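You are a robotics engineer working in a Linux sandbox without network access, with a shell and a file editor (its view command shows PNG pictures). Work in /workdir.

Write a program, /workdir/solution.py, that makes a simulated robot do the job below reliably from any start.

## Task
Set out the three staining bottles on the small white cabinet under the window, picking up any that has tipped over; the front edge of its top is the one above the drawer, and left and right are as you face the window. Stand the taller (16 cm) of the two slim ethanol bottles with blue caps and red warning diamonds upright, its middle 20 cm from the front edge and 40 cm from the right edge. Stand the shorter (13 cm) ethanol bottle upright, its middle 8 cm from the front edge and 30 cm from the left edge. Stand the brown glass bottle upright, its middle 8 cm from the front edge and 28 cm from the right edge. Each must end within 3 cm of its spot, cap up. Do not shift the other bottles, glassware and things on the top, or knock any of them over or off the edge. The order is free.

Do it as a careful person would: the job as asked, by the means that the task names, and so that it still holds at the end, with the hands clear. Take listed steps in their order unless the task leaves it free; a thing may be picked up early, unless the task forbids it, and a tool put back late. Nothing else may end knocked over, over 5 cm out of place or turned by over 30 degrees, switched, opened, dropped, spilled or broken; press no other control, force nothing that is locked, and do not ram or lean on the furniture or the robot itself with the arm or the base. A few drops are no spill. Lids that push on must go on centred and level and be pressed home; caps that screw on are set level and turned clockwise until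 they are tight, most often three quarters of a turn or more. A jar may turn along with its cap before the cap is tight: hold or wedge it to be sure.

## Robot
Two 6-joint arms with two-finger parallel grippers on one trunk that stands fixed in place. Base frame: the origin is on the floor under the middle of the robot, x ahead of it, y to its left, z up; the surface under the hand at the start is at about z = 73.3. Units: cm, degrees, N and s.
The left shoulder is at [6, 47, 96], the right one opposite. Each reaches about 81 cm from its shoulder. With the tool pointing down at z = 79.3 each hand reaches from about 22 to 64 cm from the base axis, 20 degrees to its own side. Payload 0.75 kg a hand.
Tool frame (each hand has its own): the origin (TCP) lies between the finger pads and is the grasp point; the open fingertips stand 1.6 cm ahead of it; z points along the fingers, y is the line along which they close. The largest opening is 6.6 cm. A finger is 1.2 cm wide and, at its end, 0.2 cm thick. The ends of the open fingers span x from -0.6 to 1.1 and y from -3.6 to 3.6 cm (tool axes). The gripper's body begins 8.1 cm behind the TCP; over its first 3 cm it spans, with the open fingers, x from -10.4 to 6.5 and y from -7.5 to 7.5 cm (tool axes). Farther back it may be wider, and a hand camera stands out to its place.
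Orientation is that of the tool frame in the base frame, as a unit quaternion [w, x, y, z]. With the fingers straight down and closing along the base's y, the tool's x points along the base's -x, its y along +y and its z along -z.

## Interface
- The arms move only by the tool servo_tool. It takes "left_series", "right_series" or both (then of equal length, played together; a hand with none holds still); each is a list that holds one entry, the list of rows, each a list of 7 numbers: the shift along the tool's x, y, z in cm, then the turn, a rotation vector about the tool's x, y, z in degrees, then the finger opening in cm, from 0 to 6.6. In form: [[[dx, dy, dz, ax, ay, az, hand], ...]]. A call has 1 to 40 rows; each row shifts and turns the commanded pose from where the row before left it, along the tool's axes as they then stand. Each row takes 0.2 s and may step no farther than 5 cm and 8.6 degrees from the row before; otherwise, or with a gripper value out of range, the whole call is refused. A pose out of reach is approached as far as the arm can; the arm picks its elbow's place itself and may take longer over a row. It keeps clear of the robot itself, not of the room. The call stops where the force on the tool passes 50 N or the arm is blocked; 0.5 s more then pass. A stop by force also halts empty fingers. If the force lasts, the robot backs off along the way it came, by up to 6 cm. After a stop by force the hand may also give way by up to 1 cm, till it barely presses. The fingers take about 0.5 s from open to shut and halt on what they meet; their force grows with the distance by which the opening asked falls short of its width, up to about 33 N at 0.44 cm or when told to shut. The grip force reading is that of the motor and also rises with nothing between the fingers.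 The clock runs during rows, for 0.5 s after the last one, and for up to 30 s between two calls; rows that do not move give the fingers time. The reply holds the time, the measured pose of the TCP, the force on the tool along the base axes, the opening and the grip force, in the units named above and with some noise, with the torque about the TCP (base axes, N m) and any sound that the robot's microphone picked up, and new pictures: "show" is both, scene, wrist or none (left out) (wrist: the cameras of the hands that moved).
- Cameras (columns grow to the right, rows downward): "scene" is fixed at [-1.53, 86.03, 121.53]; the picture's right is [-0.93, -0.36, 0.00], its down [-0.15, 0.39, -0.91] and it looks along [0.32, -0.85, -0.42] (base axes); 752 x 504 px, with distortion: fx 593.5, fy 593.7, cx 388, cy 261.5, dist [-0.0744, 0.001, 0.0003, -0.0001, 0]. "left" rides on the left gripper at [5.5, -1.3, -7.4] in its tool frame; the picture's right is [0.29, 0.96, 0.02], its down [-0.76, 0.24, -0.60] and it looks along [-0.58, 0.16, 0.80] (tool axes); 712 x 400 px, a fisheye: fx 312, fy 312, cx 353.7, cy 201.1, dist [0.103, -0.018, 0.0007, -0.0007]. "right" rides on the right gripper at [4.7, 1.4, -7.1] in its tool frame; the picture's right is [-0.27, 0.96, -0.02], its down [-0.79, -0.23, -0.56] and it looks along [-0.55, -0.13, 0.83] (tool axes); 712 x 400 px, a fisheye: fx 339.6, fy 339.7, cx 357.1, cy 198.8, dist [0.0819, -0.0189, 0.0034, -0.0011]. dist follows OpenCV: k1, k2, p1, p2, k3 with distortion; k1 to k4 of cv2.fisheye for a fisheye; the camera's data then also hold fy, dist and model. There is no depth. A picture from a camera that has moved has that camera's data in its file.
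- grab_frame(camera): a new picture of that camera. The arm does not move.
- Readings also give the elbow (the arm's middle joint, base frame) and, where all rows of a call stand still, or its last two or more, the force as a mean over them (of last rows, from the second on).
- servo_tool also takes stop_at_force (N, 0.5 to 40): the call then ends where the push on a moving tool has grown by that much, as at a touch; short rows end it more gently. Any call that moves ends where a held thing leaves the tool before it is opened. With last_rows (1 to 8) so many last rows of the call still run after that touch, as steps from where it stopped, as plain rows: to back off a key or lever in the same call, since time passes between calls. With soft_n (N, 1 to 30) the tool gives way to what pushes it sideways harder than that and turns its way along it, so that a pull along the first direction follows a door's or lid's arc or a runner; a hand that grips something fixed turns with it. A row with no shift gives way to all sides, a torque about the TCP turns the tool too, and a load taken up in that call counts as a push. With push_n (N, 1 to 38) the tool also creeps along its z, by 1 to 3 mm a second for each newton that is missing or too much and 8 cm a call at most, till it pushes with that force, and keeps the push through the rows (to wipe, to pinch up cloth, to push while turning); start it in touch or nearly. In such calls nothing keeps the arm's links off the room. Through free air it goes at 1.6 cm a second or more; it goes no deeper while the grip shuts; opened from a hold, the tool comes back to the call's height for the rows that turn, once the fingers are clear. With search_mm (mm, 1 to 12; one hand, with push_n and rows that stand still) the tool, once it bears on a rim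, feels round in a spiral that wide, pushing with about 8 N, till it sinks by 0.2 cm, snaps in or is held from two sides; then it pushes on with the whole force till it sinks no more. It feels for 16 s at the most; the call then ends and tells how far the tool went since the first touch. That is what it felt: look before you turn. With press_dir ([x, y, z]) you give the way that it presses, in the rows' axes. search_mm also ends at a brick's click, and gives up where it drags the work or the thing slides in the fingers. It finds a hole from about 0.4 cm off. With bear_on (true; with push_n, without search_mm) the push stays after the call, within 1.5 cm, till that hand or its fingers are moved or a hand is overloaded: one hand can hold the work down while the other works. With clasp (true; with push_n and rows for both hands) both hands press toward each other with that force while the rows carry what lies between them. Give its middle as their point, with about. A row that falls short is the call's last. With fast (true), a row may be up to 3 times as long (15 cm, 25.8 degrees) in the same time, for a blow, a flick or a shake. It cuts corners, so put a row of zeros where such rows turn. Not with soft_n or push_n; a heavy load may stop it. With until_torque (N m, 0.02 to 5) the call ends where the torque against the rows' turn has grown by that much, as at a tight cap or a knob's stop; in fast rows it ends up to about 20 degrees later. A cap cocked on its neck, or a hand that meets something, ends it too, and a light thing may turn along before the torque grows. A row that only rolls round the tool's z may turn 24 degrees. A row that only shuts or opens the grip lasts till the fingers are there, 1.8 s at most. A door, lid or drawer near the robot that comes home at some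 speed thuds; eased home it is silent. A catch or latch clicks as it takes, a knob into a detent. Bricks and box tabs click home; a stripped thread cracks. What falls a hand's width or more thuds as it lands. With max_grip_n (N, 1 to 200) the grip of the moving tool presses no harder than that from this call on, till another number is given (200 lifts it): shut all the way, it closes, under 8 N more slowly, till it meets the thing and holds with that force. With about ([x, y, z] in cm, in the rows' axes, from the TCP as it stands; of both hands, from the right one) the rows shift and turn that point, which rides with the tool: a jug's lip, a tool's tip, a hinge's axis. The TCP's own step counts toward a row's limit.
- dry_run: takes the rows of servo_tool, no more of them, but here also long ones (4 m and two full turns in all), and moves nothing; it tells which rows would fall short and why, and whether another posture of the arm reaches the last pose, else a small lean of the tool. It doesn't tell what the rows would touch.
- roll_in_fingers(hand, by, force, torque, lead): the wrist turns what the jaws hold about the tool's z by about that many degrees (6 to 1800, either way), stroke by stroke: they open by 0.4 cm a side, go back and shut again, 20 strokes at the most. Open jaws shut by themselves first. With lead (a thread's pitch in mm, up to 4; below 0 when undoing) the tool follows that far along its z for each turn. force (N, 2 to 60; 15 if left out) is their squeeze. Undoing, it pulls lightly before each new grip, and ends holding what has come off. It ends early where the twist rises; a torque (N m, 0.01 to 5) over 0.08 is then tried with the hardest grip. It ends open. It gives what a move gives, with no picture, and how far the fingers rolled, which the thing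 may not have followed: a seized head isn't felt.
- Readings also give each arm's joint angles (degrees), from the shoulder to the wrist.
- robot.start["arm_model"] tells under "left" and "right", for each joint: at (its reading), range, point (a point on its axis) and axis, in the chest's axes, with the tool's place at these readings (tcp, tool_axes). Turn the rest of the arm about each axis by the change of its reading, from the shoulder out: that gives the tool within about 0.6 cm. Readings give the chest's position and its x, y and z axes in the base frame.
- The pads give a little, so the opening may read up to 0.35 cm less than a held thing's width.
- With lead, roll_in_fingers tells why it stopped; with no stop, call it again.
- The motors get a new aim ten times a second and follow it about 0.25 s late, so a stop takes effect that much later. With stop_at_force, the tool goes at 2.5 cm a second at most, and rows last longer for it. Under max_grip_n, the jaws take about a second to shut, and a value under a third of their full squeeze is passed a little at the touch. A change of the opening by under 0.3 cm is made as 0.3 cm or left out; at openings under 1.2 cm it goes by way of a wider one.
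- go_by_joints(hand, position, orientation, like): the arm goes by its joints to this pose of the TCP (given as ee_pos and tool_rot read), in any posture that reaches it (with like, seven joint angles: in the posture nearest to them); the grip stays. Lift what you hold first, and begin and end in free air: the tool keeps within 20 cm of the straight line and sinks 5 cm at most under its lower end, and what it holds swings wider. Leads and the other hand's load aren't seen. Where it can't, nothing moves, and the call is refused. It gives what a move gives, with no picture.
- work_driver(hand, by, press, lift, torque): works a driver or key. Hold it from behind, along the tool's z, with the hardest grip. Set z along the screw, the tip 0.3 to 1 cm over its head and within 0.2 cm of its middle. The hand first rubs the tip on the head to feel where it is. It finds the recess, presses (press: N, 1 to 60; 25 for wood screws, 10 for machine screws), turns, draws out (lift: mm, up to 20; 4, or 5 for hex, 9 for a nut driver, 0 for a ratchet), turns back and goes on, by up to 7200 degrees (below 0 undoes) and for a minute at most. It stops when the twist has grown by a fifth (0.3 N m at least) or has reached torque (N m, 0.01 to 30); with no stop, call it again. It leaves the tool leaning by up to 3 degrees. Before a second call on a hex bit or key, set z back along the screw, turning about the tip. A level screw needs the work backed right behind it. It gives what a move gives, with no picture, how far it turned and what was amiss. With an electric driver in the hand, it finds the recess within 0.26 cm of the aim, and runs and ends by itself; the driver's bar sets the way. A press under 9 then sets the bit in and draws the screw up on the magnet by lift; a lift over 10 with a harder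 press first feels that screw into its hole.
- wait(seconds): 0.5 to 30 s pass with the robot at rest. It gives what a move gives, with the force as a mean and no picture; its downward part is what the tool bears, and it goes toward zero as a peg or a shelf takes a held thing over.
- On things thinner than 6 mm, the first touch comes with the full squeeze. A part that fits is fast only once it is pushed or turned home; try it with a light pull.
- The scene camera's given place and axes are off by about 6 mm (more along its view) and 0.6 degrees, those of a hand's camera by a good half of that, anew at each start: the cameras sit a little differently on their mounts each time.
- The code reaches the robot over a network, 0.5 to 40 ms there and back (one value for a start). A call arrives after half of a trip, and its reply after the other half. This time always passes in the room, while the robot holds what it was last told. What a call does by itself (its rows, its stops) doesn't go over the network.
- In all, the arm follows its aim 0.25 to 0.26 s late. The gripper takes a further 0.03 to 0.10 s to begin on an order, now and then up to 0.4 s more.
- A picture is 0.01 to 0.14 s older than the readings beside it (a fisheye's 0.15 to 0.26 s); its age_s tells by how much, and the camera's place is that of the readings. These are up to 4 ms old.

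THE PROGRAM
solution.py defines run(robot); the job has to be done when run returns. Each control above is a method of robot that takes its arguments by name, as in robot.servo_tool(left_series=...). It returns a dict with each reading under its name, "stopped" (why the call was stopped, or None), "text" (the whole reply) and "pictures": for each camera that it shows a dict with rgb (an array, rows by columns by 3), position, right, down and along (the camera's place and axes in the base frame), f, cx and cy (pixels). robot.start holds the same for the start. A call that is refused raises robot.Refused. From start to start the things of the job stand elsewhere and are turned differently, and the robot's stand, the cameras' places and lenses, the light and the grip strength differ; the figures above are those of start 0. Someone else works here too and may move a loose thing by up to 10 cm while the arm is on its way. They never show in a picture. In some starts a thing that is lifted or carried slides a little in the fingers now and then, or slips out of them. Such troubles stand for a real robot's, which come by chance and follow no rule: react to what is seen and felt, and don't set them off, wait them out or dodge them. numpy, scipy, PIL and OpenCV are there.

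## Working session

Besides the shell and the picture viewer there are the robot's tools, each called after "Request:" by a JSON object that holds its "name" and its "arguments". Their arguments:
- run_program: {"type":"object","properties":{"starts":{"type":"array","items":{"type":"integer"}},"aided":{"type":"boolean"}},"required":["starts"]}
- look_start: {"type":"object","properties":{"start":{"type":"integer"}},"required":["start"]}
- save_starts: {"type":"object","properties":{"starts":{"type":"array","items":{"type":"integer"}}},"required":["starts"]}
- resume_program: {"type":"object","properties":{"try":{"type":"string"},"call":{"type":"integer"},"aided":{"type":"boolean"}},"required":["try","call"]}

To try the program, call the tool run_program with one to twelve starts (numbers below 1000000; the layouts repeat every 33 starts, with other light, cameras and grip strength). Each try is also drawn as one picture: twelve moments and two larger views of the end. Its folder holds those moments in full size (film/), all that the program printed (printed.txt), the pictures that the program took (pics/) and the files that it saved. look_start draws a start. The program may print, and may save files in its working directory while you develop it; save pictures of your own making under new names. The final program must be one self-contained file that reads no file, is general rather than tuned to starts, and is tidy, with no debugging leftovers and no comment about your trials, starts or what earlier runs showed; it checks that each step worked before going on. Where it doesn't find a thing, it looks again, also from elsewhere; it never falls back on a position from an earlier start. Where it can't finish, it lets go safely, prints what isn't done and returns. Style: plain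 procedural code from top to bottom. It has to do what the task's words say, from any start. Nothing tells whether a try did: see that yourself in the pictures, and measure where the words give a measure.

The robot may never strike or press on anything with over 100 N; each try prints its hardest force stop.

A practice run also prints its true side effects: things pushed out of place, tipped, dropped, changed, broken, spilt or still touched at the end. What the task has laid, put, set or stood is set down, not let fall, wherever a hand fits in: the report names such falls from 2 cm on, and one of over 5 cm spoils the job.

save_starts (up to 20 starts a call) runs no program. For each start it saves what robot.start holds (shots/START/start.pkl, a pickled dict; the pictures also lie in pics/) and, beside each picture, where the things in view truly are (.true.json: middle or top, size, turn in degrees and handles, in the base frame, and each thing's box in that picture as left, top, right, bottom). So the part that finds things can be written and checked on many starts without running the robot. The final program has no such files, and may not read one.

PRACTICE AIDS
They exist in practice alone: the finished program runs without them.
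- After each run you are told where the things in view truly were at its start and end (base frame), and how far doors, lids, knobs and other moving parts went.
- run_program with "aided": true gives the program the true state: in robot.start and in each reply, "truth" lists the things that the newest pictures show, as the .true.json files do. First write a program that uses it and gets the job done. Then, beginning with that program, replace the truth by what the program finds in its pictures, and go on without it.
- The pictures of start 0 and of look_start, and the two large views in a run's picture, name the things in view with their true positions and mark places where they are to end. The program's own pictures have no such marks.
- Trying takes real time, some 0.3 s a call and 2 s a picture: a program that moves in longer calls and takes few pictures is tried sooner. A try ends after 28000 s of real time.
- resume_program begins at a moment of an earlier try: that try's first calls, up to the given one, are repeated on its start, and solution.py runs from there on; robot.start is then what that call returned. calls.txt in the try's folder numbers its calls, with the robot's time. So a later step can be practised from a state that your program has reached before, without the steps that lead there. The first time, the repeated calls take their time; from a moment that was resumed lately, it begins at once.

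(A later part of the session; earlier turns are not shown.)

View /workdir/view/a.jpg

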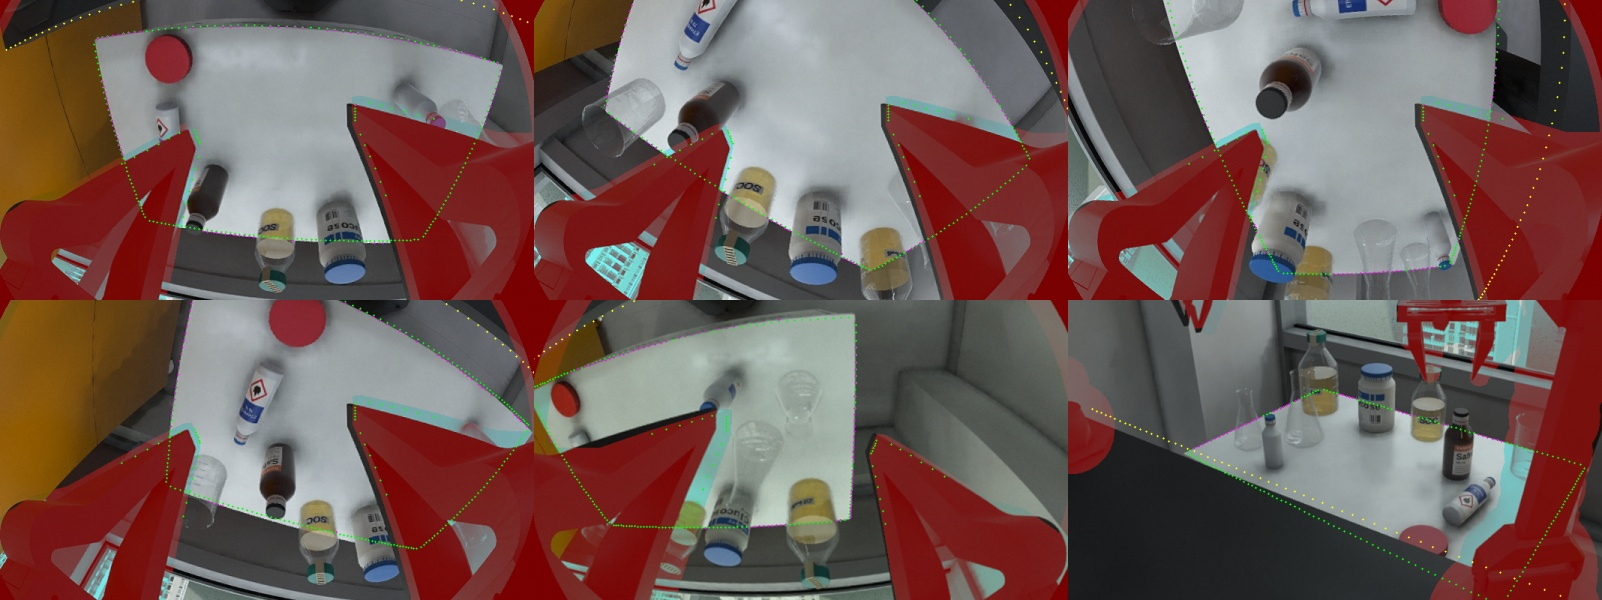

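```bash
cd /workdir && ls . dev src runs && cat src/p1.py
```

```text
.:
dev
pics
runs
shots
solution.py
src
start0
view

dev:
build.sh
cam.py
carve.py
common.py
errfit.py
fing.py
fric.py
kin.py
probe.py
prof.py
reg.py
rep.py
show.py
sol.py
stats.py
t_cal.py

runs:
004_start0
004_start33
005_start1
005_start16
005_start2
006_start0
006_start16
006_start5
006_start7
007_start1
007_start10
007_start13
007_start14
007_start19
007_start22
007_start3
007_start4
007_start5
007_start6

src:
p1.py
p2.py
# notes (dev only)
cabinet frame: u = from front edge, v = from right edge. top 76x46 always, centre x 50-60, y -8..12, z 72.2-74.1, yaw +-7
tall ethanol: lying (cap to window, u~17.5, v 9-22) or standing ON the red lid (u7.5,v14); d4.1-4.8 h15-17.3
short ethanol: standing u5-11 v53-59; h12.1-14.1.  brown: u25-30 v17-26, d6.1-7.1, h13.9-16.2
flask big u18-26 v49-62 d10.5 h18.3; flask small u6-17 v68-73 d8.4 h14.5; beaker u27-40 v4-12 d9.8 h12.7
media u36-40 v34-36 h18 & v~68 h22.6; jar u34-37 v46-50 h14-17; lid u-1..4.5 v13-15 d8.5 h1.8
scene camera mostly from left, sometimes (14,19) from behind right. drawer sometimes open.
all 33 layouts count as shown (save_starts) -> no "new" layouts remain; final tally on unused start numbers, say so
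"""Stands the two ethanol bottles and the brown bottle on their spots on the window cabinet.

The hands first survey the top. Its edges and the fingertips in the pictures give the cabinet's
place and correct the arms' readings, and outline models give the bottles and everything else on
it. Each bottle is then moved along a path that is checked for reach and clearance, set down by
touch and measured again. Units: cm and degrees, in the base frame unless stated.
"""
import cv2
import numpy as np
from scipy.spatial.transform import Rotation

UP = np.array([0.0, 0.0, 1.0])
HANDS = ("right", "left")
SIDE = {"left": 1, "right": -1}
OTHER = {"left": "right", "right": "left"}

# The cabinet's top, and each bottle's spot as distances from the front and the right edge.
TOP_SIZE = np.array([50.0, 80.0])
TOP_HEIGHT = 73.3
SPOTS = {"tall ethanol bottle": (20.0, 40.0),
         "brown bottle": (8.0, 28.0),
         "short ethanol bottle": (8.0, TOP_SIZE[1] - 30.0)}

# The robot.
SHOULDER = {hand: np.array([6.0, 47.0 * SIDE[hand], 96.0]) for hand in HANDS}
UPPER_ARM, ELBOW_BEND, FOREARM, HAND_LENGTH = 30.585, 11.227, 30.0, 20.0
STAND_FRONT, STAND_HEIGHT = 18.0, 83.3
OPEN = 6.6
# Cross sections of a finger: tool z, least and greatest x, least and greatest y beyond its pad.
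FINGER_SECTIONS = np.array([(1.6, -0.2, 0.8, 0.0, 0.2), (-3.0, -1.8, 1.7, 0.3, 2.2),
                            (-3.5, -1.9, 1.8, 0.3, 3.6), (-4.5, -2.0, 1.9, 0.3, 4.4),
                            (-6.5, -2.2, 2.2, -0.2, 4.4), (-9.0, -2.5, 2.5, -2.0, 4.4)])
# The edges that outline a fingertip in its hand's camera, y again counted from the pad.
FINGER_EDGES = np.array([[(1.5, 1.76, -2.0), (0.78, 0.2, 1.6)],
                         [(0.78, 0.0, 1.6), (-0.2, 0.0, 1.6)],
                         [(-0.2, 0.0, 1.6), (-1.48, 0.35, -2.0)]])
# Balls (x, y, z, radius in the tool frame) that fill a finger, and the rest of the hand.
FINGER_BALLS = np.array([(0.3, 0.3, 1.2, 0.45), (0.2, 0.55, 0.0, 0.7), (0.0, 0.9, -1.6, 1.1),
                         (0.0, 1.5, -3.4, 1.7), (0.0, 2.4, -5.2, 2.1), (0.0, 2.2, -7.6, 2.3)])
HAND_BALLS = np.array([(0.0, -3.4, -9.8, 3.0), (0.0, 0.0, -9.8, 3.0), (0.0, 3.4, -9.8, 3.0),
                       (5.2, -1.2, -7.6, 1.6), (5.2, 1.2, -7.6, 1.6), (3.4, 0.0, -9.5, 1.8),
                       (-4.8, 0.0, -11.8, 2.6), (-8.2, -1.0, -11.4, 2.5), (-8.2, 1.0, -11.4, 2.5),
                       (0.0, 0.0, -14.5, 3.6), (0.0, 0.0, -19.5, 4.0)])

# What the pictures correct, and how far each value may be off: the cabinet's x, y, z and yaw;
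# a camera's shift and turn on its mount; for a hand also its joints' offsets and their sag.
PARTS = {"top": np.arange(0, 4), "scene": np.arange(4, 10),
         "left": np.arange(10, 28), "right": np.arange(28, 46)}
HAND_SPREAD = [0.33] * 3 + [0.3] * 3 + [1.2, 1.0, 1.0, 3.0, 3.0, 3.0] + [0.01, 0.5, 0.5, 1.0, 1.0, 0.5]
SPREAD = np.array([3.0, 3.0, 1.0, 3.0] + [0.5, 0.5, 1.2] + [0.6] * 3 + HAND_SPREAD * 2)
JOINT_PLAY = np.array([0.1, 0.1, 0.1, 0.3, 0.3, 0.3])


# ---------------------------------------------------------------------------------- geometry

def unit(vectors):
    return vectors / np.maximum(np.linalg.norm(vectors, axis=-1, keepdims=True), 1e-9)


def turn(axis, degrees):
    """Rotation matrices about the axis "x", "y" or "z"."""
    angle = np.radians(np.asarray(degrees, float))
    k = "xyz".index(axis)
    i, j = (k + 1) % 3, (k + 2) % 3
    matrix = np.zeros(angle.shape + (3, 3))
    matrix[..., k, k] = 1
    matrix[..., i, i] = matrix[..., j, j] = np.cos(angle)
    matrix[..., j, i] = np.sin(angle)
    matrix[..., i, j] = -np.sin(angle)
    return matrix


def rotation(vector):
    return Rotation.from_rotvec(vector, degrees=True).as_matrix()


def rotation_vector(matrix):
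    return Rotation.from_matrix(matrix).as_rotvec(degrees=True)


def forward(hand, joints):
    """The TCP, the tool's axes and the elbow at these joint angles."""
    q = np.moveaxis(np.asarray(joints, float), -1, 0)
    waist = turn("z", q[0])
    elbow = SHOULDER[hand] + UPPER_ARM * (waist @ turn("y", q[1] + ELBOW_BEND))[..., 2]
    forearm = waist @ turn("y", q[1] + q[2] - 90)
    axes = forearm @ turn("x", q[3]) @ turn("y", q[4]) @ turn("x", q[5]) @ turn("y", 90)
    return elbow + FOREARM * forearm[..., 0] + HAND_LENGTH * axes[..., 2], axes, elbow


def inverse(hand, tcp, axes):
    """Joint angles for tool poses, elbow up and wrist bent forward; NaN where out of reach."""
    wrist = tcp - HAND_LENGTH * axes[..., 2] - SHOULDER[hand]
    span = np.linalg.norm(wrist, axis=-1)
    span = np.where((span > 12) & (span < UPPER_ARM + FOREARM), span, np.nan)
    waist = np.degrees(np.arctan2(wrist[..., 1], wrist[..., 0]))
    at_shoulder = np.arccos((UPPER_ARM ** 2 + span ** 2 - FOREARM ** 2) / (2 * UPPER_ARM * span))
    at_elbow = np.arccos((UPPER_ARM ** 2 + FOREARM ** 2 - span ** 2) / (2 * UPPER_ARM * FOREARM))
    shoulder = np.degrees(np.arccos(wrist[..., 2] / span) - at_shoulder) - ELBOW_BEND
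    elbow = 180 - np.degrees(at_elbow) + ELBOW_BEND
    m = turn("y", 90 - shoulder - elbow) @ turn("z", -waist) @ axes @ turn("y", -90)
    twist = np.arctan2(m[..., 1, 0], -m[..., 2, 0])
    bend = np.arccos(np.clip(m[..., 0, 0], -1, 1))
    roll = np.arctan2(m[..., 0, 1], m[..., 0, 2])
    return np.stack([waist, shoulder, elbow, *np.degrees([twist, bend, roll])], -1)


def joint_errors(fit, hand, joints):
    """How far the joints truly stand from their readings: an offset and a sag under gravity."""
    tcp, axes, elbow = forward(hand, joints)
    wrist = tcp - HAND_LENGTH * axes[..., 2]
    mass = tcp - 11 * axes[..., 2] - 2 * axes[..., 0]
    across = turn("z", joints[..., 0])[..., 1]
    forearm = unit(wrist - elbow)
    hinges = [(SHOULDER[hand], UP, 1), (SHOULDER[hand], across, 40), (elbow, across, 30),
              (wrist, forearm, 9), (wrist, unit(np.cross(forearm, axes[..., 2])), 9),
              (wrist, axes[..., 2], 2)]
    load = np.stack([np.sum(np.cross(mass - point, -UP) * axis, -1) / lever
                     for point, axis, lever in hinges], -1)
    return fit[PARTS[hand][6:12]] + fit[PARTS[hand][12:]] * load


def read_joints(world, hand):
    """An arm's six joint readings, with the signs of the right arm."""
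    mirror = -SIDE[hand]
    return np.delete(world["reply"][hand + "_joint angles"], 2) * [mirror, 1, 1, mirror, 1, mirror]


def true_joints(world, hand):
    joints = read_joints(world, hand)
    return joints + joint_errors(world["fit"], hand, joints)


def tool_pose(world, hand):
    return forward(hand, true_joints(world, hand))[:2]


def arm_balls(hand, joints, opening):
    """Centres and radii of balls that fill the fingers, the hand and the forearm."""
    tcp, axes, elbow = forward(hand, joints)
    finger = FINGER_BALLS + [0, opening / 2, 0, 0]
    balls = np.vstack([finger, finger * [1, -1, 1, 1], HAND_BALLS])
    centres = tcp[..., None, :] + balls[:, :3] @ np.swapaxes(axes, -1, -2)
    forearm = np.linspace(tcp - HAND_LENGTH * axes[..., 2], elbow, 7, axis=-2)[..., 1:, :]
    return np.concatenate([centres, forearm], -2), np.r_[balls[:, 3], [3.6] * 6]


def on_top(fit, from_front, from_right):
    """Points of the cabinet's top at these distances from its front and right edge."""
    x, y, z, yaw = fit[PARTS["top"]]
    flat = np.stack([from_front, from_right], -1) - TOP_SIZE / 2
    return flat @ turn("z", yaw)[:, :2].T + [x, y, z]


def edge_distances(fit, points):
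    """The points' distances from the front and the right edge of the top."""
    x, y, z, yaw = fit[PARTS["top"]]
    return (points - [x, y, z]) @ turn("z", yaw)[:, :2] + TOP_SIZE / 2


def top_height(world):
    return world["fit"][PARTS["top"][2]]
```

```bash
cd /workdir && cat src/p2.py && cat dev/rep.py dev/t_cal.py dev/build.sh
```

```text
# ----------------------------------------------------------------------------------- cameras

def project(picture, pose, points):
    """Pixels of points, for a camera at pose = (position, axes)."""
    x, y, z = np.moveaxis((points - pose[0]) @ pose[1], -1, 0)
    k = picture["dist"]
    if picture["model"] == "fisheye":
        radius = np.hypot(x, y) + 1e-9
        angle = np.arctan2(radius, z)
        a2 = np.minimum(angle, 1.5) ** 2
        scale = angle * (1 + a2 * (k[0] + a2 * (k[1] + a2 * (k[2] + a2 * k[3])))) / radius
        x, y = x * scale, y * scale
    else:
        x, y = x / np.maximum(z, 1), y / np.maximum(z, 1)
        r2 = np.minimum(x * x + y * y, 1.5)
        scale = 1 + r2 * (k[0] + r2 * (k[1] + r2 * k[4]))
        x, y = (x * scale + 2 * k[2] * x * y + k[3] * (r2 + 2 * x * x),
                y * scale + k[2] * (r2 + 2 * y * y) + 2 * k[3] * x * y)
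    pixels = np.stack([x * picture["f"] + picture["cx"], y * picture["fy"] + picture["cy"]], -1)
    return np.clip(pixels, -5000, 5000)


def sample(image, pixels):
    """The image's values at a two-dimensional array of pixels; 0 outside of it."""
    return cv2.remap(image, np.ascontiguousarray(pixels, np.float32), None, cv2.INTER_LINEAR)


def view_poses(view, fit, play):
    """The corrected poses of a view's camera and of the tool that it rides on."""
    name, mount = view["camera"], fit[PARTS[view["camera"]]]
    position, axes = view["mount"]
    position, axes = position + axes @ mount[:3], axes @ rotation(mount[3:6])
    if name == "scene":
        return (position, axes), None
    tcp, tool, _ = forward(name, view["joints"] + joint_errors(fit, name, view["joints"]) + play)
    return (tcp + tool @ position, tool @ axes), (tcp, tool)


def free_pixels(world, view, margin):
    """1 where the picture shows the room and not the robot."""
    picture = view["picture"]
    pose, tool = view_poses(view, world["fit"], view["play"])
    robot = np.zeros(picture["rgb"].shape[:2], np.uint8)
    for hand, (joints, opening) in view["arms"].items():
        if hand == view["camera"]:
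            steps = np.linspace(FINGER_SECTIONS[:-1], FINGER_SECTIONS[1:], 3, False, axis=1)
            sections = np.vstack([*steps, FINGER_SECTIONS[-1:]])
            for side in (1, -1):
                corners = np.array([[(x, side * (opening / 2 + y), s[0]) for x in s[1:3] for y in s[3:]]
                                    for s in sections])
                pixels = project(picture, pose, tool[0] + corners @ tool[1].T).astype(np.int32)
                for pair in zip(pixels[:-1], pixels[1:]):
                    cv2.fillConvexPoly(robot, cv2.convexHull(np.vstack(pair)), 1)
        else:
            centres, radii = arm_balls(hand, joints, opening)
            upper_arm = np.linspace(SHOULDER[hand], centres[-1], 10)
            centres = np.vstack([centres, upper_arm, SHOULDER[hand], SHOULDER[hand] - 9 * UP])
            radii = np.r_[radii, [3.0] * 10, 6.0, 9.0] + 0.5
            depths = (centres - pose[0]) @ pose[1][:, 2]
            sizes = picture["f"] * radii / np.linalg.norm(centres - pose[0], axis=1)
            for pixel, size in zip(project(picture, pose, centres[depths > 3]), sizes[depths > 3]):
                cv2.circle(robot, (int(pixel[0]), int(pixel[1])), int(1.15 * size), 1, -1)
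    free = 1 - cv2.dilate(robot, np.ones((2 * margin + 1, 2 * margin + 1), np.uint8))
    if picture["model"] == "fisheye":
        rows, columns = np.indices(free.shape)
        free[np.hypot(columns - picture["cx"], rows - picture["cy"]) > 1.15 * picture["f"]] = 0
    return free.astype(np.float32)


def take_view(world, camera):
    """A new picture, with what is needed to place its camera."""
    picture = world["robot"].grab_frame(camera=camera)["pictures"][camera]
    position = np.array(picture["position"], float)
    axes = rotation(rotation_vector(np.array([picture[k] for k in ("right", "down", "along")]).T))
    view = {"camera": camera, "picture": picture, "mount": (position, axes), "play": np.zeros(6),
            "arms": {h: (read_joints(world, h), world["reply"][h + "_width"]) for h in HANDS},
            "white": cv2.GaussianBlur(picture["rgb"].min(2).astype(np.float32), (0, 0), 0.9)}
    if camera != "scene":
        view["joints"] = read_joints(world, camera)
        tcp, tool, _ = forward(camera, view["joints"])
        view["mount"] = (tool.T @ (position - tcp), tool.T @ axes)
    view["pose"] = view_poses(view, world["fit"], view["play"])[0]
    view["free"] = free_pixels(world, view, 4 if world["calibrated"] else 18)
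    return view


def top_outline(inset=0.0):
    """Points round the top, counter-clockwise, as distances from its edges, and their tangents."""
    corners = inset + np.array([(0, 0), (1, 0), (1, 1), (0, 1), (0, 0)]) * (TOP_SIZE - 2 * inset)
    sides = [np.linspace(a, b, count)[1:-1]
             for a, b, count in zip(corners[:-1], corners[1:], (40, 64, 40, 64))]
    return np.vstack(sides), unit(np.vstack([np.gradient(side, axis=0) for side in sides]))


def known_edges(view, fit, play, ahead=0.0):
    """Pixels along the top's edges and the fingertips, with the bright side on their right."""
    pose, tool = view_poses(view, fit, play)
    places, tangents = top_outline()
    points = on_top(fit, *(places + ahead * tangents).T)
    if tool:
        ends = FINGER_EDGES + [0, view["arms"][view["camera"]][1] / 2, 0]
        ends = np.vstack([ends, ends[:, ::-1] * [1, -1, 1]])
        shares = np.linspace(0.15, 0.85, 6)[:, None, None] + ahead / 4
        tips = (ends[:, 0] + shares * (ends[:, 1] - ends[:, 0])).reshape(-1, 3)
        points = np.vstack([points, tool[0] + tips @ tool[1].T])
    return project(view["picture"], pose, points), points


def top_colour(view, fit, image):
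    """The value that the bare top has in an image of this view."""
    grid = np.meshgrid(np.arange(3, TOP_SIZE[0] - 2), np.arange(3, TOP_SIZE[1] - 2))
    pixels = project(view["picture"], view["pose"], on_top(fit, *grid))
    seen = sample(view["free"], pixels) > 0.99
    if seen.sum() < 30:
        return np.maximum(np.percentile(image, 75, axis=(0, 1)), 1)
    white = sample(view["white"], pixels)[seen]
    return np.maximum(np.median(sample(image, pixels)[seen][white >= np.percentile(white, 30)], 0), 1)


def measure_edges(view, fit, span):
    """Seeks each known edge within span pixels: where the top's white first ends."""
    pixels, points = known_edges(view, fit, view["play"])
    tangents = unit(known_edges(view, fit, view["play"], 0.1)[0] - pixels)
    normals = tangents @ [[0, 1], [-1, 0]]
    steps = np.arange(-span - 4, span + 5)
    lines = pixels[:, None] + steps[:, None] * normals[:, None]
    white = sample(view["white"], lines) / top_colour(view, fit, view["white"])
    white = np.minimum.accumulate(white, 1)
    count = len(top_outline()[0])
    usable = np.vstack([sample(view["free"], lines[:count]),
                        sample(np.ones_like(view["free"]), lines)[count:]]) > 0.99
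    eye = view["pose"][0]
    over_stand = eye[0] + (points[:, 0] - eye[0]) * (eye[2] - STAND_HEIGHT) / (eye[2] - fit[2])
    usable[:count] &= over_stand[:count, None] > STAND_FRONT
    if view["camera"] != "scene" and view["arms"][view["camera"]][1] < OPEN - 0.2:
        usable[count:] = False
    fall = white[:, 3:-5] - white[:, 5:-3]
    valid = usable[:, :-8] & usable[:, 8:] & (white[:, :-8] > 0.6) & (white[:, :-8] - white[:, 8:] > 0.1)
    valid[count:] &= white[count:, 8:] < 0.45
    best = np.argmax(fall * valid * np.exp(-(steps[4:-4] / span) ** 2), 1)
    rows, inner = np.arange(len(best)), np.clip(best, 1, 2 * span - 1)
    before, peak, after = (fall[rows, inner + k] for k in (-1, 0, 1))
    found = valid[rows, inner] & (peak > 0.05) & (peak >= before) & (peak >= after)
    shift = inner - span + 0.5 * (after - before) / np.maximum(2 * peak - before - after, 1e-6)
    return pixels + np.where(found, shift, 0)[:, None] * normals, normals * found[:, None]


def register(world, views, spans):
    """Updates the cabinet's place and the robot's errors from the known edges in new views."""
    before, fit = world["fit"], world["fit"].copy()
    for span in spans:
        information = world["information"].copy()
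        gradient = information @ (fit - before)
        plays = []
        for view in views:
            found, normals = measure_edges(view, fit, span)

            def misses(values, play):
                return np.sum((known_edges(view, values, play)[0] - found) * normals, 1)

            miss = misses(fit, view["play"])
            weight = 0.5 / np.sqrt(1 + (4 * miss / span) ** 2) / max(1, span / 8)
            slopes = np.zeros((len(miss), len(fit)))
            for i in np.r_[PARTS["top"], PARTS[view["camera"]]]:
                slopes[:, i] = weight * (misses(fit + np.eye(len(fit))[i] / 100, view["play"]) - miss) * 100
            by_play = np.zeros((len(miss), 6))
            if view["camera"] != "scene":
                by_play = slopes[:, PARTS[view["camera"]][6:12]]
            solve = np.linalg.inv(by_play.T @ by_play + np.diag(JOINT_PLAY ** -2))
            pull = by_play.T @ (weight * miss) + view["play"] / JOINT_PLAY ** 2
            coupling = by_play.T @ slopes
            information += slopes.T @ slopes - coupling.T @ solve @ coupling
            gradient += slopes.T @ (weight * miss) - coupling.T @ solve @ pull
            plays.append((solve @ pull, solve @ coupling))
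            view["edge hits"] = np.sum(normals.any(1) & (abs(miss) < 1.5))
        step = -np.linalg.solve(information, gradient)
        fit += step
        world["fit"] = fit
        for view, (own, coupled) in zip(views, plays):
            view["play"] = view["play"] - own - coupled @ step
            view["pose"] = view_poses(view, fit, view["play"])[0]
            view["free"] = free_pixels(world, view, max(3, span // 2))
    world["information"] = information


def find_cabinet(world, views):
    """A first place for the top: the rectangle that is white inside and darker all round."""
    xs, ys = np.arange(0.0, 121), np.arange(-90.0, 91)
    plane = np.stack([*np.meshgrid(xs, ys), np.full((len(ys), len(xs)), TOP_HEIGHT)], -1)
    total, count = 0, 1e-3
    for view in views:
        pixels = project(view["picture"], view["pose"], plane)
        seen, white = sample(view["free"], pixels), sample(view["white"], pixels)
        if seen.sum() > 100:
            total = total + seen * np.minimum(white / max(np.percentile(white[seen > 0], 90), 1), 1)
            count = count + seen
    white = (total / count).astype(np.float32)
    centres = np.stack(np.meshgrid(np.arange(38.0, 76), np.arange(-30.0, 31)), -1).reshape(-1, 1, 2)
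    best = (-np.inf, None)
    for yaw in np.arange(-24, 25, 1.5):
        inner, outer = ((top_outline(inset)[0] - TOP_SIZE / 2) @ turn("z", yaw)[:2, :2].T
                        + centres - [xs[0], ys[0]] for inset in (2.5, -2.5))
        contrast = np.mean(sample(white, inner) - sample(white, outer), 1)
        if contrast.max() > best[0]:
            best = (contrast.max(), [*centres[contrast.argmax(), 0], TOP_HEIGHT, yaw])
    world["fit"] = np.zeros(len(SPREAD))
    world["fit"][PARTS["top"]] = best[1]
    world["information"] = np.diag(SPREAD ** -2)
    register(world, views, (30, 24, 18, 12, 8, 5, 4))
    world["calibrated"] = np.median([view["edge hits"] for view in views]) > 50


import sys,pickle,glob,time,types
import numpy as np, cv2
import sol as S
from cam import montage,dots
np.set_printoptions(precision=2,suppress=True,linewidth=220)
def world0(): return {'fit':np.zeros(len(S.SPREAD)),'calibrated':False,'things':{}}
def view_of(w,r,c):
    w['reply']=r; w['robot']=types.SimpleNamespace(grab_frame=lambda camera:r)
    v=S.take_view(w,c); v['tag']=r.get('tag'); v['truth']=r.get('truth'); return v
def survey(d):
    L=pickle.load(open(d+'/log.pkl','rb')); w=world0(); V=[]
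    R=[r for r in L[2:] if r['tag']=='survey']
    for r in R: V.append(view_of(w,r,r['cmd'][0]))
    V.append(view_of(w,R[-1],'scene'))
    S.find_cabinet(w,V)
    return L,w,V
from rep import *
for d in sorted(glob.glob('../runs/00[67]*')):
    t=time.time(); L,w,V=survey(d); t=time.time()-t
    top=[t for r in L for t in r['truth'] if 'top' in t][0]
    f0=w['fit'].copy()
    print(d[8:],'%.1fs'%t,'top err',w['fit'][:4]-[*top['top'],top['yaw']+90],[int(v['edge hits']) for v in V])
    out=[]
    for r in L[10:]:
        h=r['cmd'][0]
        if h in r['pictures'] and h=='right':
            v=view_of(w,r,h); a=S.view_poses(v,w['fit'],v['play'])[1]; S.register(w,[v],(10,6,4)); b=S.view_poses(v,w['fit'],v['play'])[1]
            out.append('%s %d %.1f/%.1f'%(r['tag'],v['edge hits'],np.linalg.norm(a[0]-b[0]),np.linalg.norm(S.rotation_vector(a[1].T@b[1]))))
    if len(sys.argv)>1: print('    ',' | '.join(out))
    print('    sag',f0[41:46],w['fit'][41:46],'off',w['fit'][34:40])
    if d.endswith('start14'):
        ims=[]
        for v in V[:4]+V[-2:]:
            im=v['picture']['rgb'][:,:,::-1].copy(); im[v['free']==0,2]=120
            dots(im,S.known_edges(v,w['fit'],v['play'])[0]); f,n=S.measure_edges(v,w['fit'],4); dots(im,f[n.any(1)],(255,0,255))
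            dots(im,S.project(v['picture'],v['pose'],np.linspace([18,-60,83.3],[18,60,83.3],60)),(0,255,255)); ims.append(im[-400:,:712])
        montage(ims,3,'../view/a.jpg',.75)
#!/bin/bash
cd /workdir; cat src/p[0-9].py > dev/sol.py
if [ "$1" = dev ]; then cat dev/sol.py dev/wrap.py > solution.py; elif [ "$1" = final ]; then cp dev/sol.py solution.py; fi
```

```bash
cd /workdir && cat dev/fing.py dev/cam.py dev/common.py dev/probe.py
```

```text
from reg import *
V=[]
for s in starts():
    d=load(s)
    for h in ('left','right'):
        c=d['pictures'][h]; p,R=pose(d,h)
        g=np.log(cv2.GaussianBlur(c['rgb'].max(2).astype('f4'),(0,0),.8)+60)
        V.append(dict(c=c,R=R.T@axes(c),t=R.T@(c['position']-p),g=g,x=np.zeros(6),w=d[h+'_width'],h=h))
G0=np.array([.6,.1,1.3,1.9,-.6,-1.2,0]*2)
def model(G,w):
    P=[];T=[]
    for sg,(xa0,ya0,xa1,ya1,xb0,xb1,yb1) in zip((1,-1),G.reshape(2,-1)):
        g=w/2
        for a,b,n in (((xa1,g+ya1,-2),(xa0,g+ya0,1.6),14),((xa0,g,1.6),(xb0,g,1.6),5),((xb0,g,1.6),(xb1,g+yb1,-2),10)):
            a=np.array(a)*[1,sg,1]; b=np.array(b)*[1,sg,1]
            P.append(a+(b-a)*np.linspace(.15,.85,n)[:,None]); T.append(np.tile((b-a)*sg,(n,1)))
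    return np.vstack(P),np.vstack(T)
def cp(v,x): return Rot.from_rotvec(x[3:],degrees=True).as_matrix()@v['R'],v['t']+x[:3]
def meas(v,G,span):
    P,T=model(G,v['w']); c=v['c']; uv=project(c,P,*cp(v,v['x'])); d=project(c,P+T*.01,*cp(v,v['x']))-uv; d/=np.linalg.norm(d,axis=1)[:,None]
    n=np.c_[d[:,1],-d[:,0]]; s=np.arange(-span-1,span+2)
    A=np.exp(samp(v['g'],uv[:,None]+n[:,None]*s[None,:,None])); D=(A[:,:-2]-A[:,2:])*(A[:,-1:]<125)
    k=np.clip(D.argmax(1),1,D.shape[1]-2); i=np.arange(len(k)); a,b,cc=D[i,k-1],D[i,k],D[i,k+1]
    v['m']=((b>12)&(b>=a)&(b>=cc),uv+n*(s[1:-1][k]+np.clip(.5*(a-cc)/(a-2*b+cc-1e-9),-1,1))[:,None],n)
def res(v,G,x,s):
    ok,uv,n=v['m']; e=((project(v['c'],model(G,v['w'])[0],*cp(v,x))-uv)*n).sum(1)*ok
    return e
sd=np.array([.3]*3+[.3]*3); G=G0.copy()
for span in (30,25,20,15,10,6,4,4,4):
    H=np.eye(14)/.5**2; b=(G-G0)/.5**2; keep=[]
    for v in V:
        meas(v,G,span); e=res(v,G,v['x'],1); w=1/np.sqrt(1+(e/(span/3))**2)/2
        Jx=np.array([(res(v,G,v['x']+d*.01,1)-e)/.01 for d in np.eye(6)]).T*w[:,None]
        Jg=np.array([(res(v,G+d*.01,v['x'],1)-e)/.01 for d in np.eye(14)]).T*w[:,None]
        A=np.linalg.inv(Jx.T@Jx+np.diag(1/sd**2)); bx=Jx.T@(e*w)+v['x']/sd**2; C=Jx.T@Jg
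        H+=Jg.T@Jg-C.T@A@C; b+=Jg.T@(e*w)-C.T@A@bx; keep.append((A,bx,C))
    dG=-np.linalg.solve(H,b); G+=dG
    for v,(A,bx,C) in zip(V,keep): v['x']-=A@(bx+C@dG)
print(G.reshape(2,-1)); e=np.concatenate([res(v,G,v['x'],1)[v['m'][0]] for v in V]); print(len(e)/len(V),e.std(),np.median(abs(e)))
for h in ('left','right'):
    X=np.array([v['x'] for v in V if v['h']==h]); print(h,X.mean(0),X.std(0))
ims=[]
for v in V[2:6]:
    im=v['c']['rgb'][:,:,::-1].copy(); dots(im,project(v['c'],model(G,6.6)[0],*cp(v,v['x']))); ims.append(im[60:330,100:620])
montage(ims,2,'../view/a.jpg')
import numpy as np, cv2
from scipy.spatial.transform import Rotation as Rot
def axes(c): 
    M=np.array([c['right'],c['down'],c['along']],float).T
    U,_,V=np.linalg.svd(M); return U@V
def project(c,P,R=None,t=None):
    R=axes(c) if R is None else R; t=np.array(c['position']) if t is None else t
    q=(np.asarray(P,float)-t)@R
    k=c['dist']
    if c['model']=='fisheye':
        r=np.hypot(q[...,0],q[...,1])+1e-9; a=np.arctan2(r,q[...,2]); a2=np.minimum(a,1.5)**2
        s=a*(1+a2*(k[0]+a2*(k[1]+a2*(k[2]+a2*k[3]))))/r
        x,y=q[...,0]*s,q[...,1]*s
    else:
        x,y=q[...,0]/q[...,2],q[...,1]/q[...,2]; r2=x*x+y*y
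        s=1+r2*(k[0]+r2*(k[1]+r2*k[4]))
        x,y=x*s+2*k[2]*x*y+k[3]*(r2+2*x*x),y*s+k[2]*(r2+2*y*y)+2*k[3]*x*y
    return np.stack([x*c['f']+c['cx'],y*c['fy']+c['cy']],-1)
def outline(top,n=60,size=(50,80)):
    x,y,z,yaw=top; a=np.radians(yaw); R=np.array([[np.cos(a),-np.sin(a)],[np.sin(a),np.cos(a)]])
    C=np.array([[-1,-1],[1,-1],[1,1],[-1,1],[-1,-1]])*np.array(size)/2
    P=np.vstack([np.linspace(C[i],C[i+1],n,endpoint=False) for i in range(4)])@R.T+[x,y]
    return np.c_[P,np.full(len(P),z)]
def dots(im,uv,col=(0,255,0),r=1):
    for u,v in uv:
        if abs(u)<3000 and abs(v)<3000: cv2.circle(im,(int(round(u)),int(round(v))),r,col,-1)
def montage(ims,n,path,scale=1):
    h=max(i.shape[0] for i in ims); w=max(i.shape[1] for i in ims)
    ims=[cv2.copyMakeBorder(i,0,h-i.shape[0],0,w-i.shape[1],0) for i in ims]
    while len(ims)%n: ims.append(ims[0]*0)
    M=np.vstack([np.hstack(ims[i:i+n]) for i in range(0,len(ims),n)])
    if scale!=1: M=cv2.resize(M,None,fx=scale,fy=scale,interpolation=cv2.INTER_AREA)
    cv2.imwrite(path,M)
import json, pickle, glob, os
import numpy as np, cv2
def starts():
    return sorted(int(os.path.basename(p)) for p in glob.glob('/workdir/shots/*') if os.path.exists(p+'/start.pkl'))
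def load(s):
    return pickle.load(open(f'/workdir/shots/{s}/start.pkl','rb'))
def truth(s):
    out=[]
    for c in ('scene','left','right'):
        for t in json.load(open(f'/workdir/shots/{s}/pics/000_{c}.true.json'))['things']:
            t={k:v for k,v in t.items() if k!='box'}
            if t not in out: out.append(t)
    return out
import pickle, time
import numpy as np
from scipy.spatial.transform import Rotation as Rot
DOWN=np.array([[-1.,0,0],[0,1,0],[0,0,-1]])
LEVEL=np.array([[0.,0,1],[0,1,0],[-1,0,0]])
SH={'left':np.array([6.,47,96]),'right':np.array([6.,-47,96])}
L1,L2,L3,BEND=np.hypot(30,6),30.,20.,np.degrees(np.arctan2(6,30))
def turn(ax,a): return Rot.from_euler(ax,a,degrees=True).as_matrix()
def pose(r,h):
    q=r[h+'_tool_rot']; return np.array(r[h+'_ee_pos']),Rot.from_quat([*q[1:],q[0]]).as_matrix()
def joints(r,h):
    q=np.delete(r[h+'_joint angles'],2)
    return q*[-1,1,1,-1,1,-1] if h=='left' else q
def ori(yaw=0,pitch=0,spin=0):
    return turn('z',yaw)@turn('y',-pitch)@DOWN@turn('z',spin)
def fk(h,q):
    F=turn('ZY',[q[0],q[1]+q[2]-90]); R=F@turn('XYX',q[3:])@LEVEL
    return SH[h]+turn('ZY',[q[0],q[1]+BEND])[:,2]*L1+F[:,0]*L2+R[:,2]*L3,R
def ik(h,p,R,near):
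    w=p-R[:,2]*L3-SH[h]; d=np.linalg.norm(w)
    if not 15<d<L1+L2-0.5: return None
    q0=np.degrees(np.arctan2(w[1],w[0]))
    q1=np.degrees(np.arccos(w[2]/d)-np.arccos((L1**2+d*d-L2**2)/(2*L1*d)))-BEND
    q2=180-np.degrees(np.arccos((L1**2+L2**2-d*d)/(2*L1*L2)))+BEND
    a=Rot.from_matrix(turn('ZY',[q0,q1+q2-90]).T@R@LEVEL.T).as_euler('XYX',degrees=True)
    c=[near[3:]+(x-near[3:]+180)%360-180 for x in (a,a*[1,-1,1]+[180,0,180])]
    return np.r_[q0,q1,q2,min(c,key=lambda x:abs(x-near[3:]).sum())]
def rows(p0,R0,p1,R1,w,step=3,ang=7):
    rv=Rot.from_matrix(R0.T@R1).as_rotvec(degrees=True)
    n=int(max(1,np.ceil(np.linalg.norm(p1-p0)/step),np.ceil(np.linalg.norm(rv)/ang)))
    out=[];R=R0
    for i in range(n):
        out.append([*map(float,R.T@(p1-p0)/n),*map(float,rv/n),w]); R=R@Rot.from_rotvec(rv/n,degrees=True).as_matrix()
    return out
def run(robot):
    log=[robot.start]
    try: job(robot,log)
    except Exception as e: print(e)
    finally: pickle.dump(log,open('log.pkl','wb'))
def job(robot,log):
    cmd={h:pose(robot.start,h) for h in ('left','right')}
    W={'left':6.6,'right':6.6}
    def path(h,keys,w=None,show=None,step=2.5,ang=6,still=0,tag='',**kw):
        if w is not None: W[h]=w
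        p0,R0=pose(log[-1],h); R0=cmd[h][1]; lead=cmd[h][0]-p0; q=joints(log[-1],h); q=ik(h,p0,R0,q) if ik(h,p0,R0,q) is not None else q; rr=[]
        for p1,R1 in keys:
            p1=np.array(p1,float); rv=Rot.from_matrix(R0.T@R1).as_rotvec(degrees=True)
            n=int(max(1,np.ceil(np.linalg.norm(p1-p0)/step),np.ceil(np.linalg.norm(rv)/ang)))
            for i in range(1,n+1):
                p=p0+(p1-p0)*i/n; R=R0@Rot.from_rotvec(rv*i/n,degrees=True).as_matrix()
                q1=ik(h,p,R,q)
                if q1 is None: raise Exception('reach %s'%p)
                k=np.sum((p-SH[h])[:2]**2)/52**2
                lead[2]=np.clip(lead[2]-1.5*(q1[1]-q[1]),min(lead[2],-.5*k),max(lead[2],1.5*k)); q=q1
                rr+=rows(*cmd[h],p+lead,R,W[h],4.9,8.5); cmd[h]=(p+lead,R)
            p0,R0=p1,R1
        rr+=[[0,0,0,0,0,0,W[h]]]*still
        for i in range(0,len(rr),40):
            a={h+'_series':[rr[i:i+40]],**kw}
            if show and i+40>=len(rr): a['show']=show
            r=robot.servo_tool(**a); r['cmd']=(h,*cmd[h]); r['tag']=tag; r['aim']=p0; log.append(r)
            if r['stopped']: cmd[h]=pose(r,h); break
        return r
    def go(h,p,R,**kw): return path(h,[(p,R)],**kw)
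    def things(n): return sorted([t for t in log[-1]['truth'] if t['name']==n],key=lambda t:-t['size'][-1])
    go('left',[30,28,106],ori(-20),show='both',tag='survey')
    for h,s in (('right',1),('left',-1)):
        for (x,y,z),(a,b) in [([27,-6,107],(5,-5)),([38,-14,103],(40,0)),([47,-24,103],(85,0)),([30,-28,106],(20,0))]:
            go(h,[x,y*s,z],ori(a*s,b),show='wrist' if y!=-28 or s==1 else 'both',tag='survey')
    top=[t for r in log for t in r['truth'] if 'top' in t][0]
    Z=top['top'][2]; up=np.array([0,0,1.])
    def spot(u,v): return np.array(top['top'])+turn('z',top['yaw']+90)@[u-25,v-40,0]
    for name,h,goal,get in (('tall','right',spot(20,40),lambda:things('ethanol bottle')[0]),('brown','right',spot(8,28),lambda:things('reagent bottle')[0]),('short','left',spot(8,50),lambda:things('ethanol bottle')[-1])):
        for attempt in range(3):
            t=get(); c=np.array(t['centre']); H=t['size'][2]
            if t['tilt']>45:
                yaw=(t['yaw']+180)%180-90; R=ori(yaw,0); g=c+turn('z',yaw)@[1.5,0,0]; gh=H/2+1.5
            else:
                d=c-SH[h]; yaw=np.degrees(np.arctan2(d[1],d[0])) if name=='brown' else 0
                dd={'brown':1.1,'tall':5.5,'short':4.5}[name]
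                R={'brown':ori(yaw+10,45),'tall':ori(62,48),'short':ori()}[name]; g=c+up*(H/2-dd); gh=H-dd
            go(h,g-R[:,2]*14+up*(8 if t['tilt']>45 else 0),R,tag=name+' far')
            go(h,g-R[:,2]*11,R,tag=name+' mid')
            go(h,g-R[:,2]*8,R,tag=name+' pre',show='both')
            if np.linalg.norm(np.array(get()['centre'])-c)>0.5: continue
            go(h,g,R,tag=name+' at',step=1.5); go(h,g,R,tag=name+' at2')
            if np.linalg.norm(np.array(get()['centre'])-c)<1.5: break
        path(h,[],w=0,still=4,tag=name+' shut',show='both')
        go(h,g+up*2.5,R,tag=name+' lift',step=1); go(h,g+up*2.5,R,tag=name+' lift2',step=1)
        if t['tilt']>45:
            for a0 in (0,30,60):
                keys=[(np.r_[g[:2],Z+2+gh*np.sin(np.radians(a))+2.3*np.cos(np.radians(a))]+[0,a/9,0],ori(yaw*(1-a/90)+a/9,a)) for a in range(a0+5,a0+31,5)]
                path(h,keys,tag=name+' tip',show='both'); R=keys[-1][1]
        p=pose(log[-1],h)[0]; e=goal+up*(gh+2); e[2]=max(e[2],p[2])
        if name=='brown': R=ori(75,45)
        for f in (.2,.4,.6,.8,1):
            if log[-1][h+'_width']>1: go(h,p+(e-p)*f,R,tag=name+' carry',step=1.5,show='both' if f==1 else None)
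        if log[-1][h+'_width']<1:
            go(h,pose(log[-1],h)[0]+up*10,R,tag=name+' lost',show='both'); return
        o='left' if h=='right' else 'right'
        log[-1]['pictures'].update(robot.grab_frame(camera=o)['pictures'])
        go(h,goal+up*(gh+1),R,tag=name+' low',step=1,show='scene')
        for i in range(10):
            z=pose(log[-1],h)[0][2]
            go(h,np.r_[goal[:2],z-.5],R,tag=name+' down')
            if z-pose(log[-1],h)[0][2]<.12: break
        path(h,[],w=6.6,still=3,tag=name+' open')
        p=pose(log[-1],h)[0]
        go(h,p-R[:,2]*7+up*1,R,tag=name+' back',step=1.5)
        go(h,np.r_[(p-R[:,2]*11)[:2],Z+24],R,tag=name+' clear')
        go(h,[30,-28 if h=='right' else 28,106],ori(20 if h=='right' else -20),tag='park',show='both')
```

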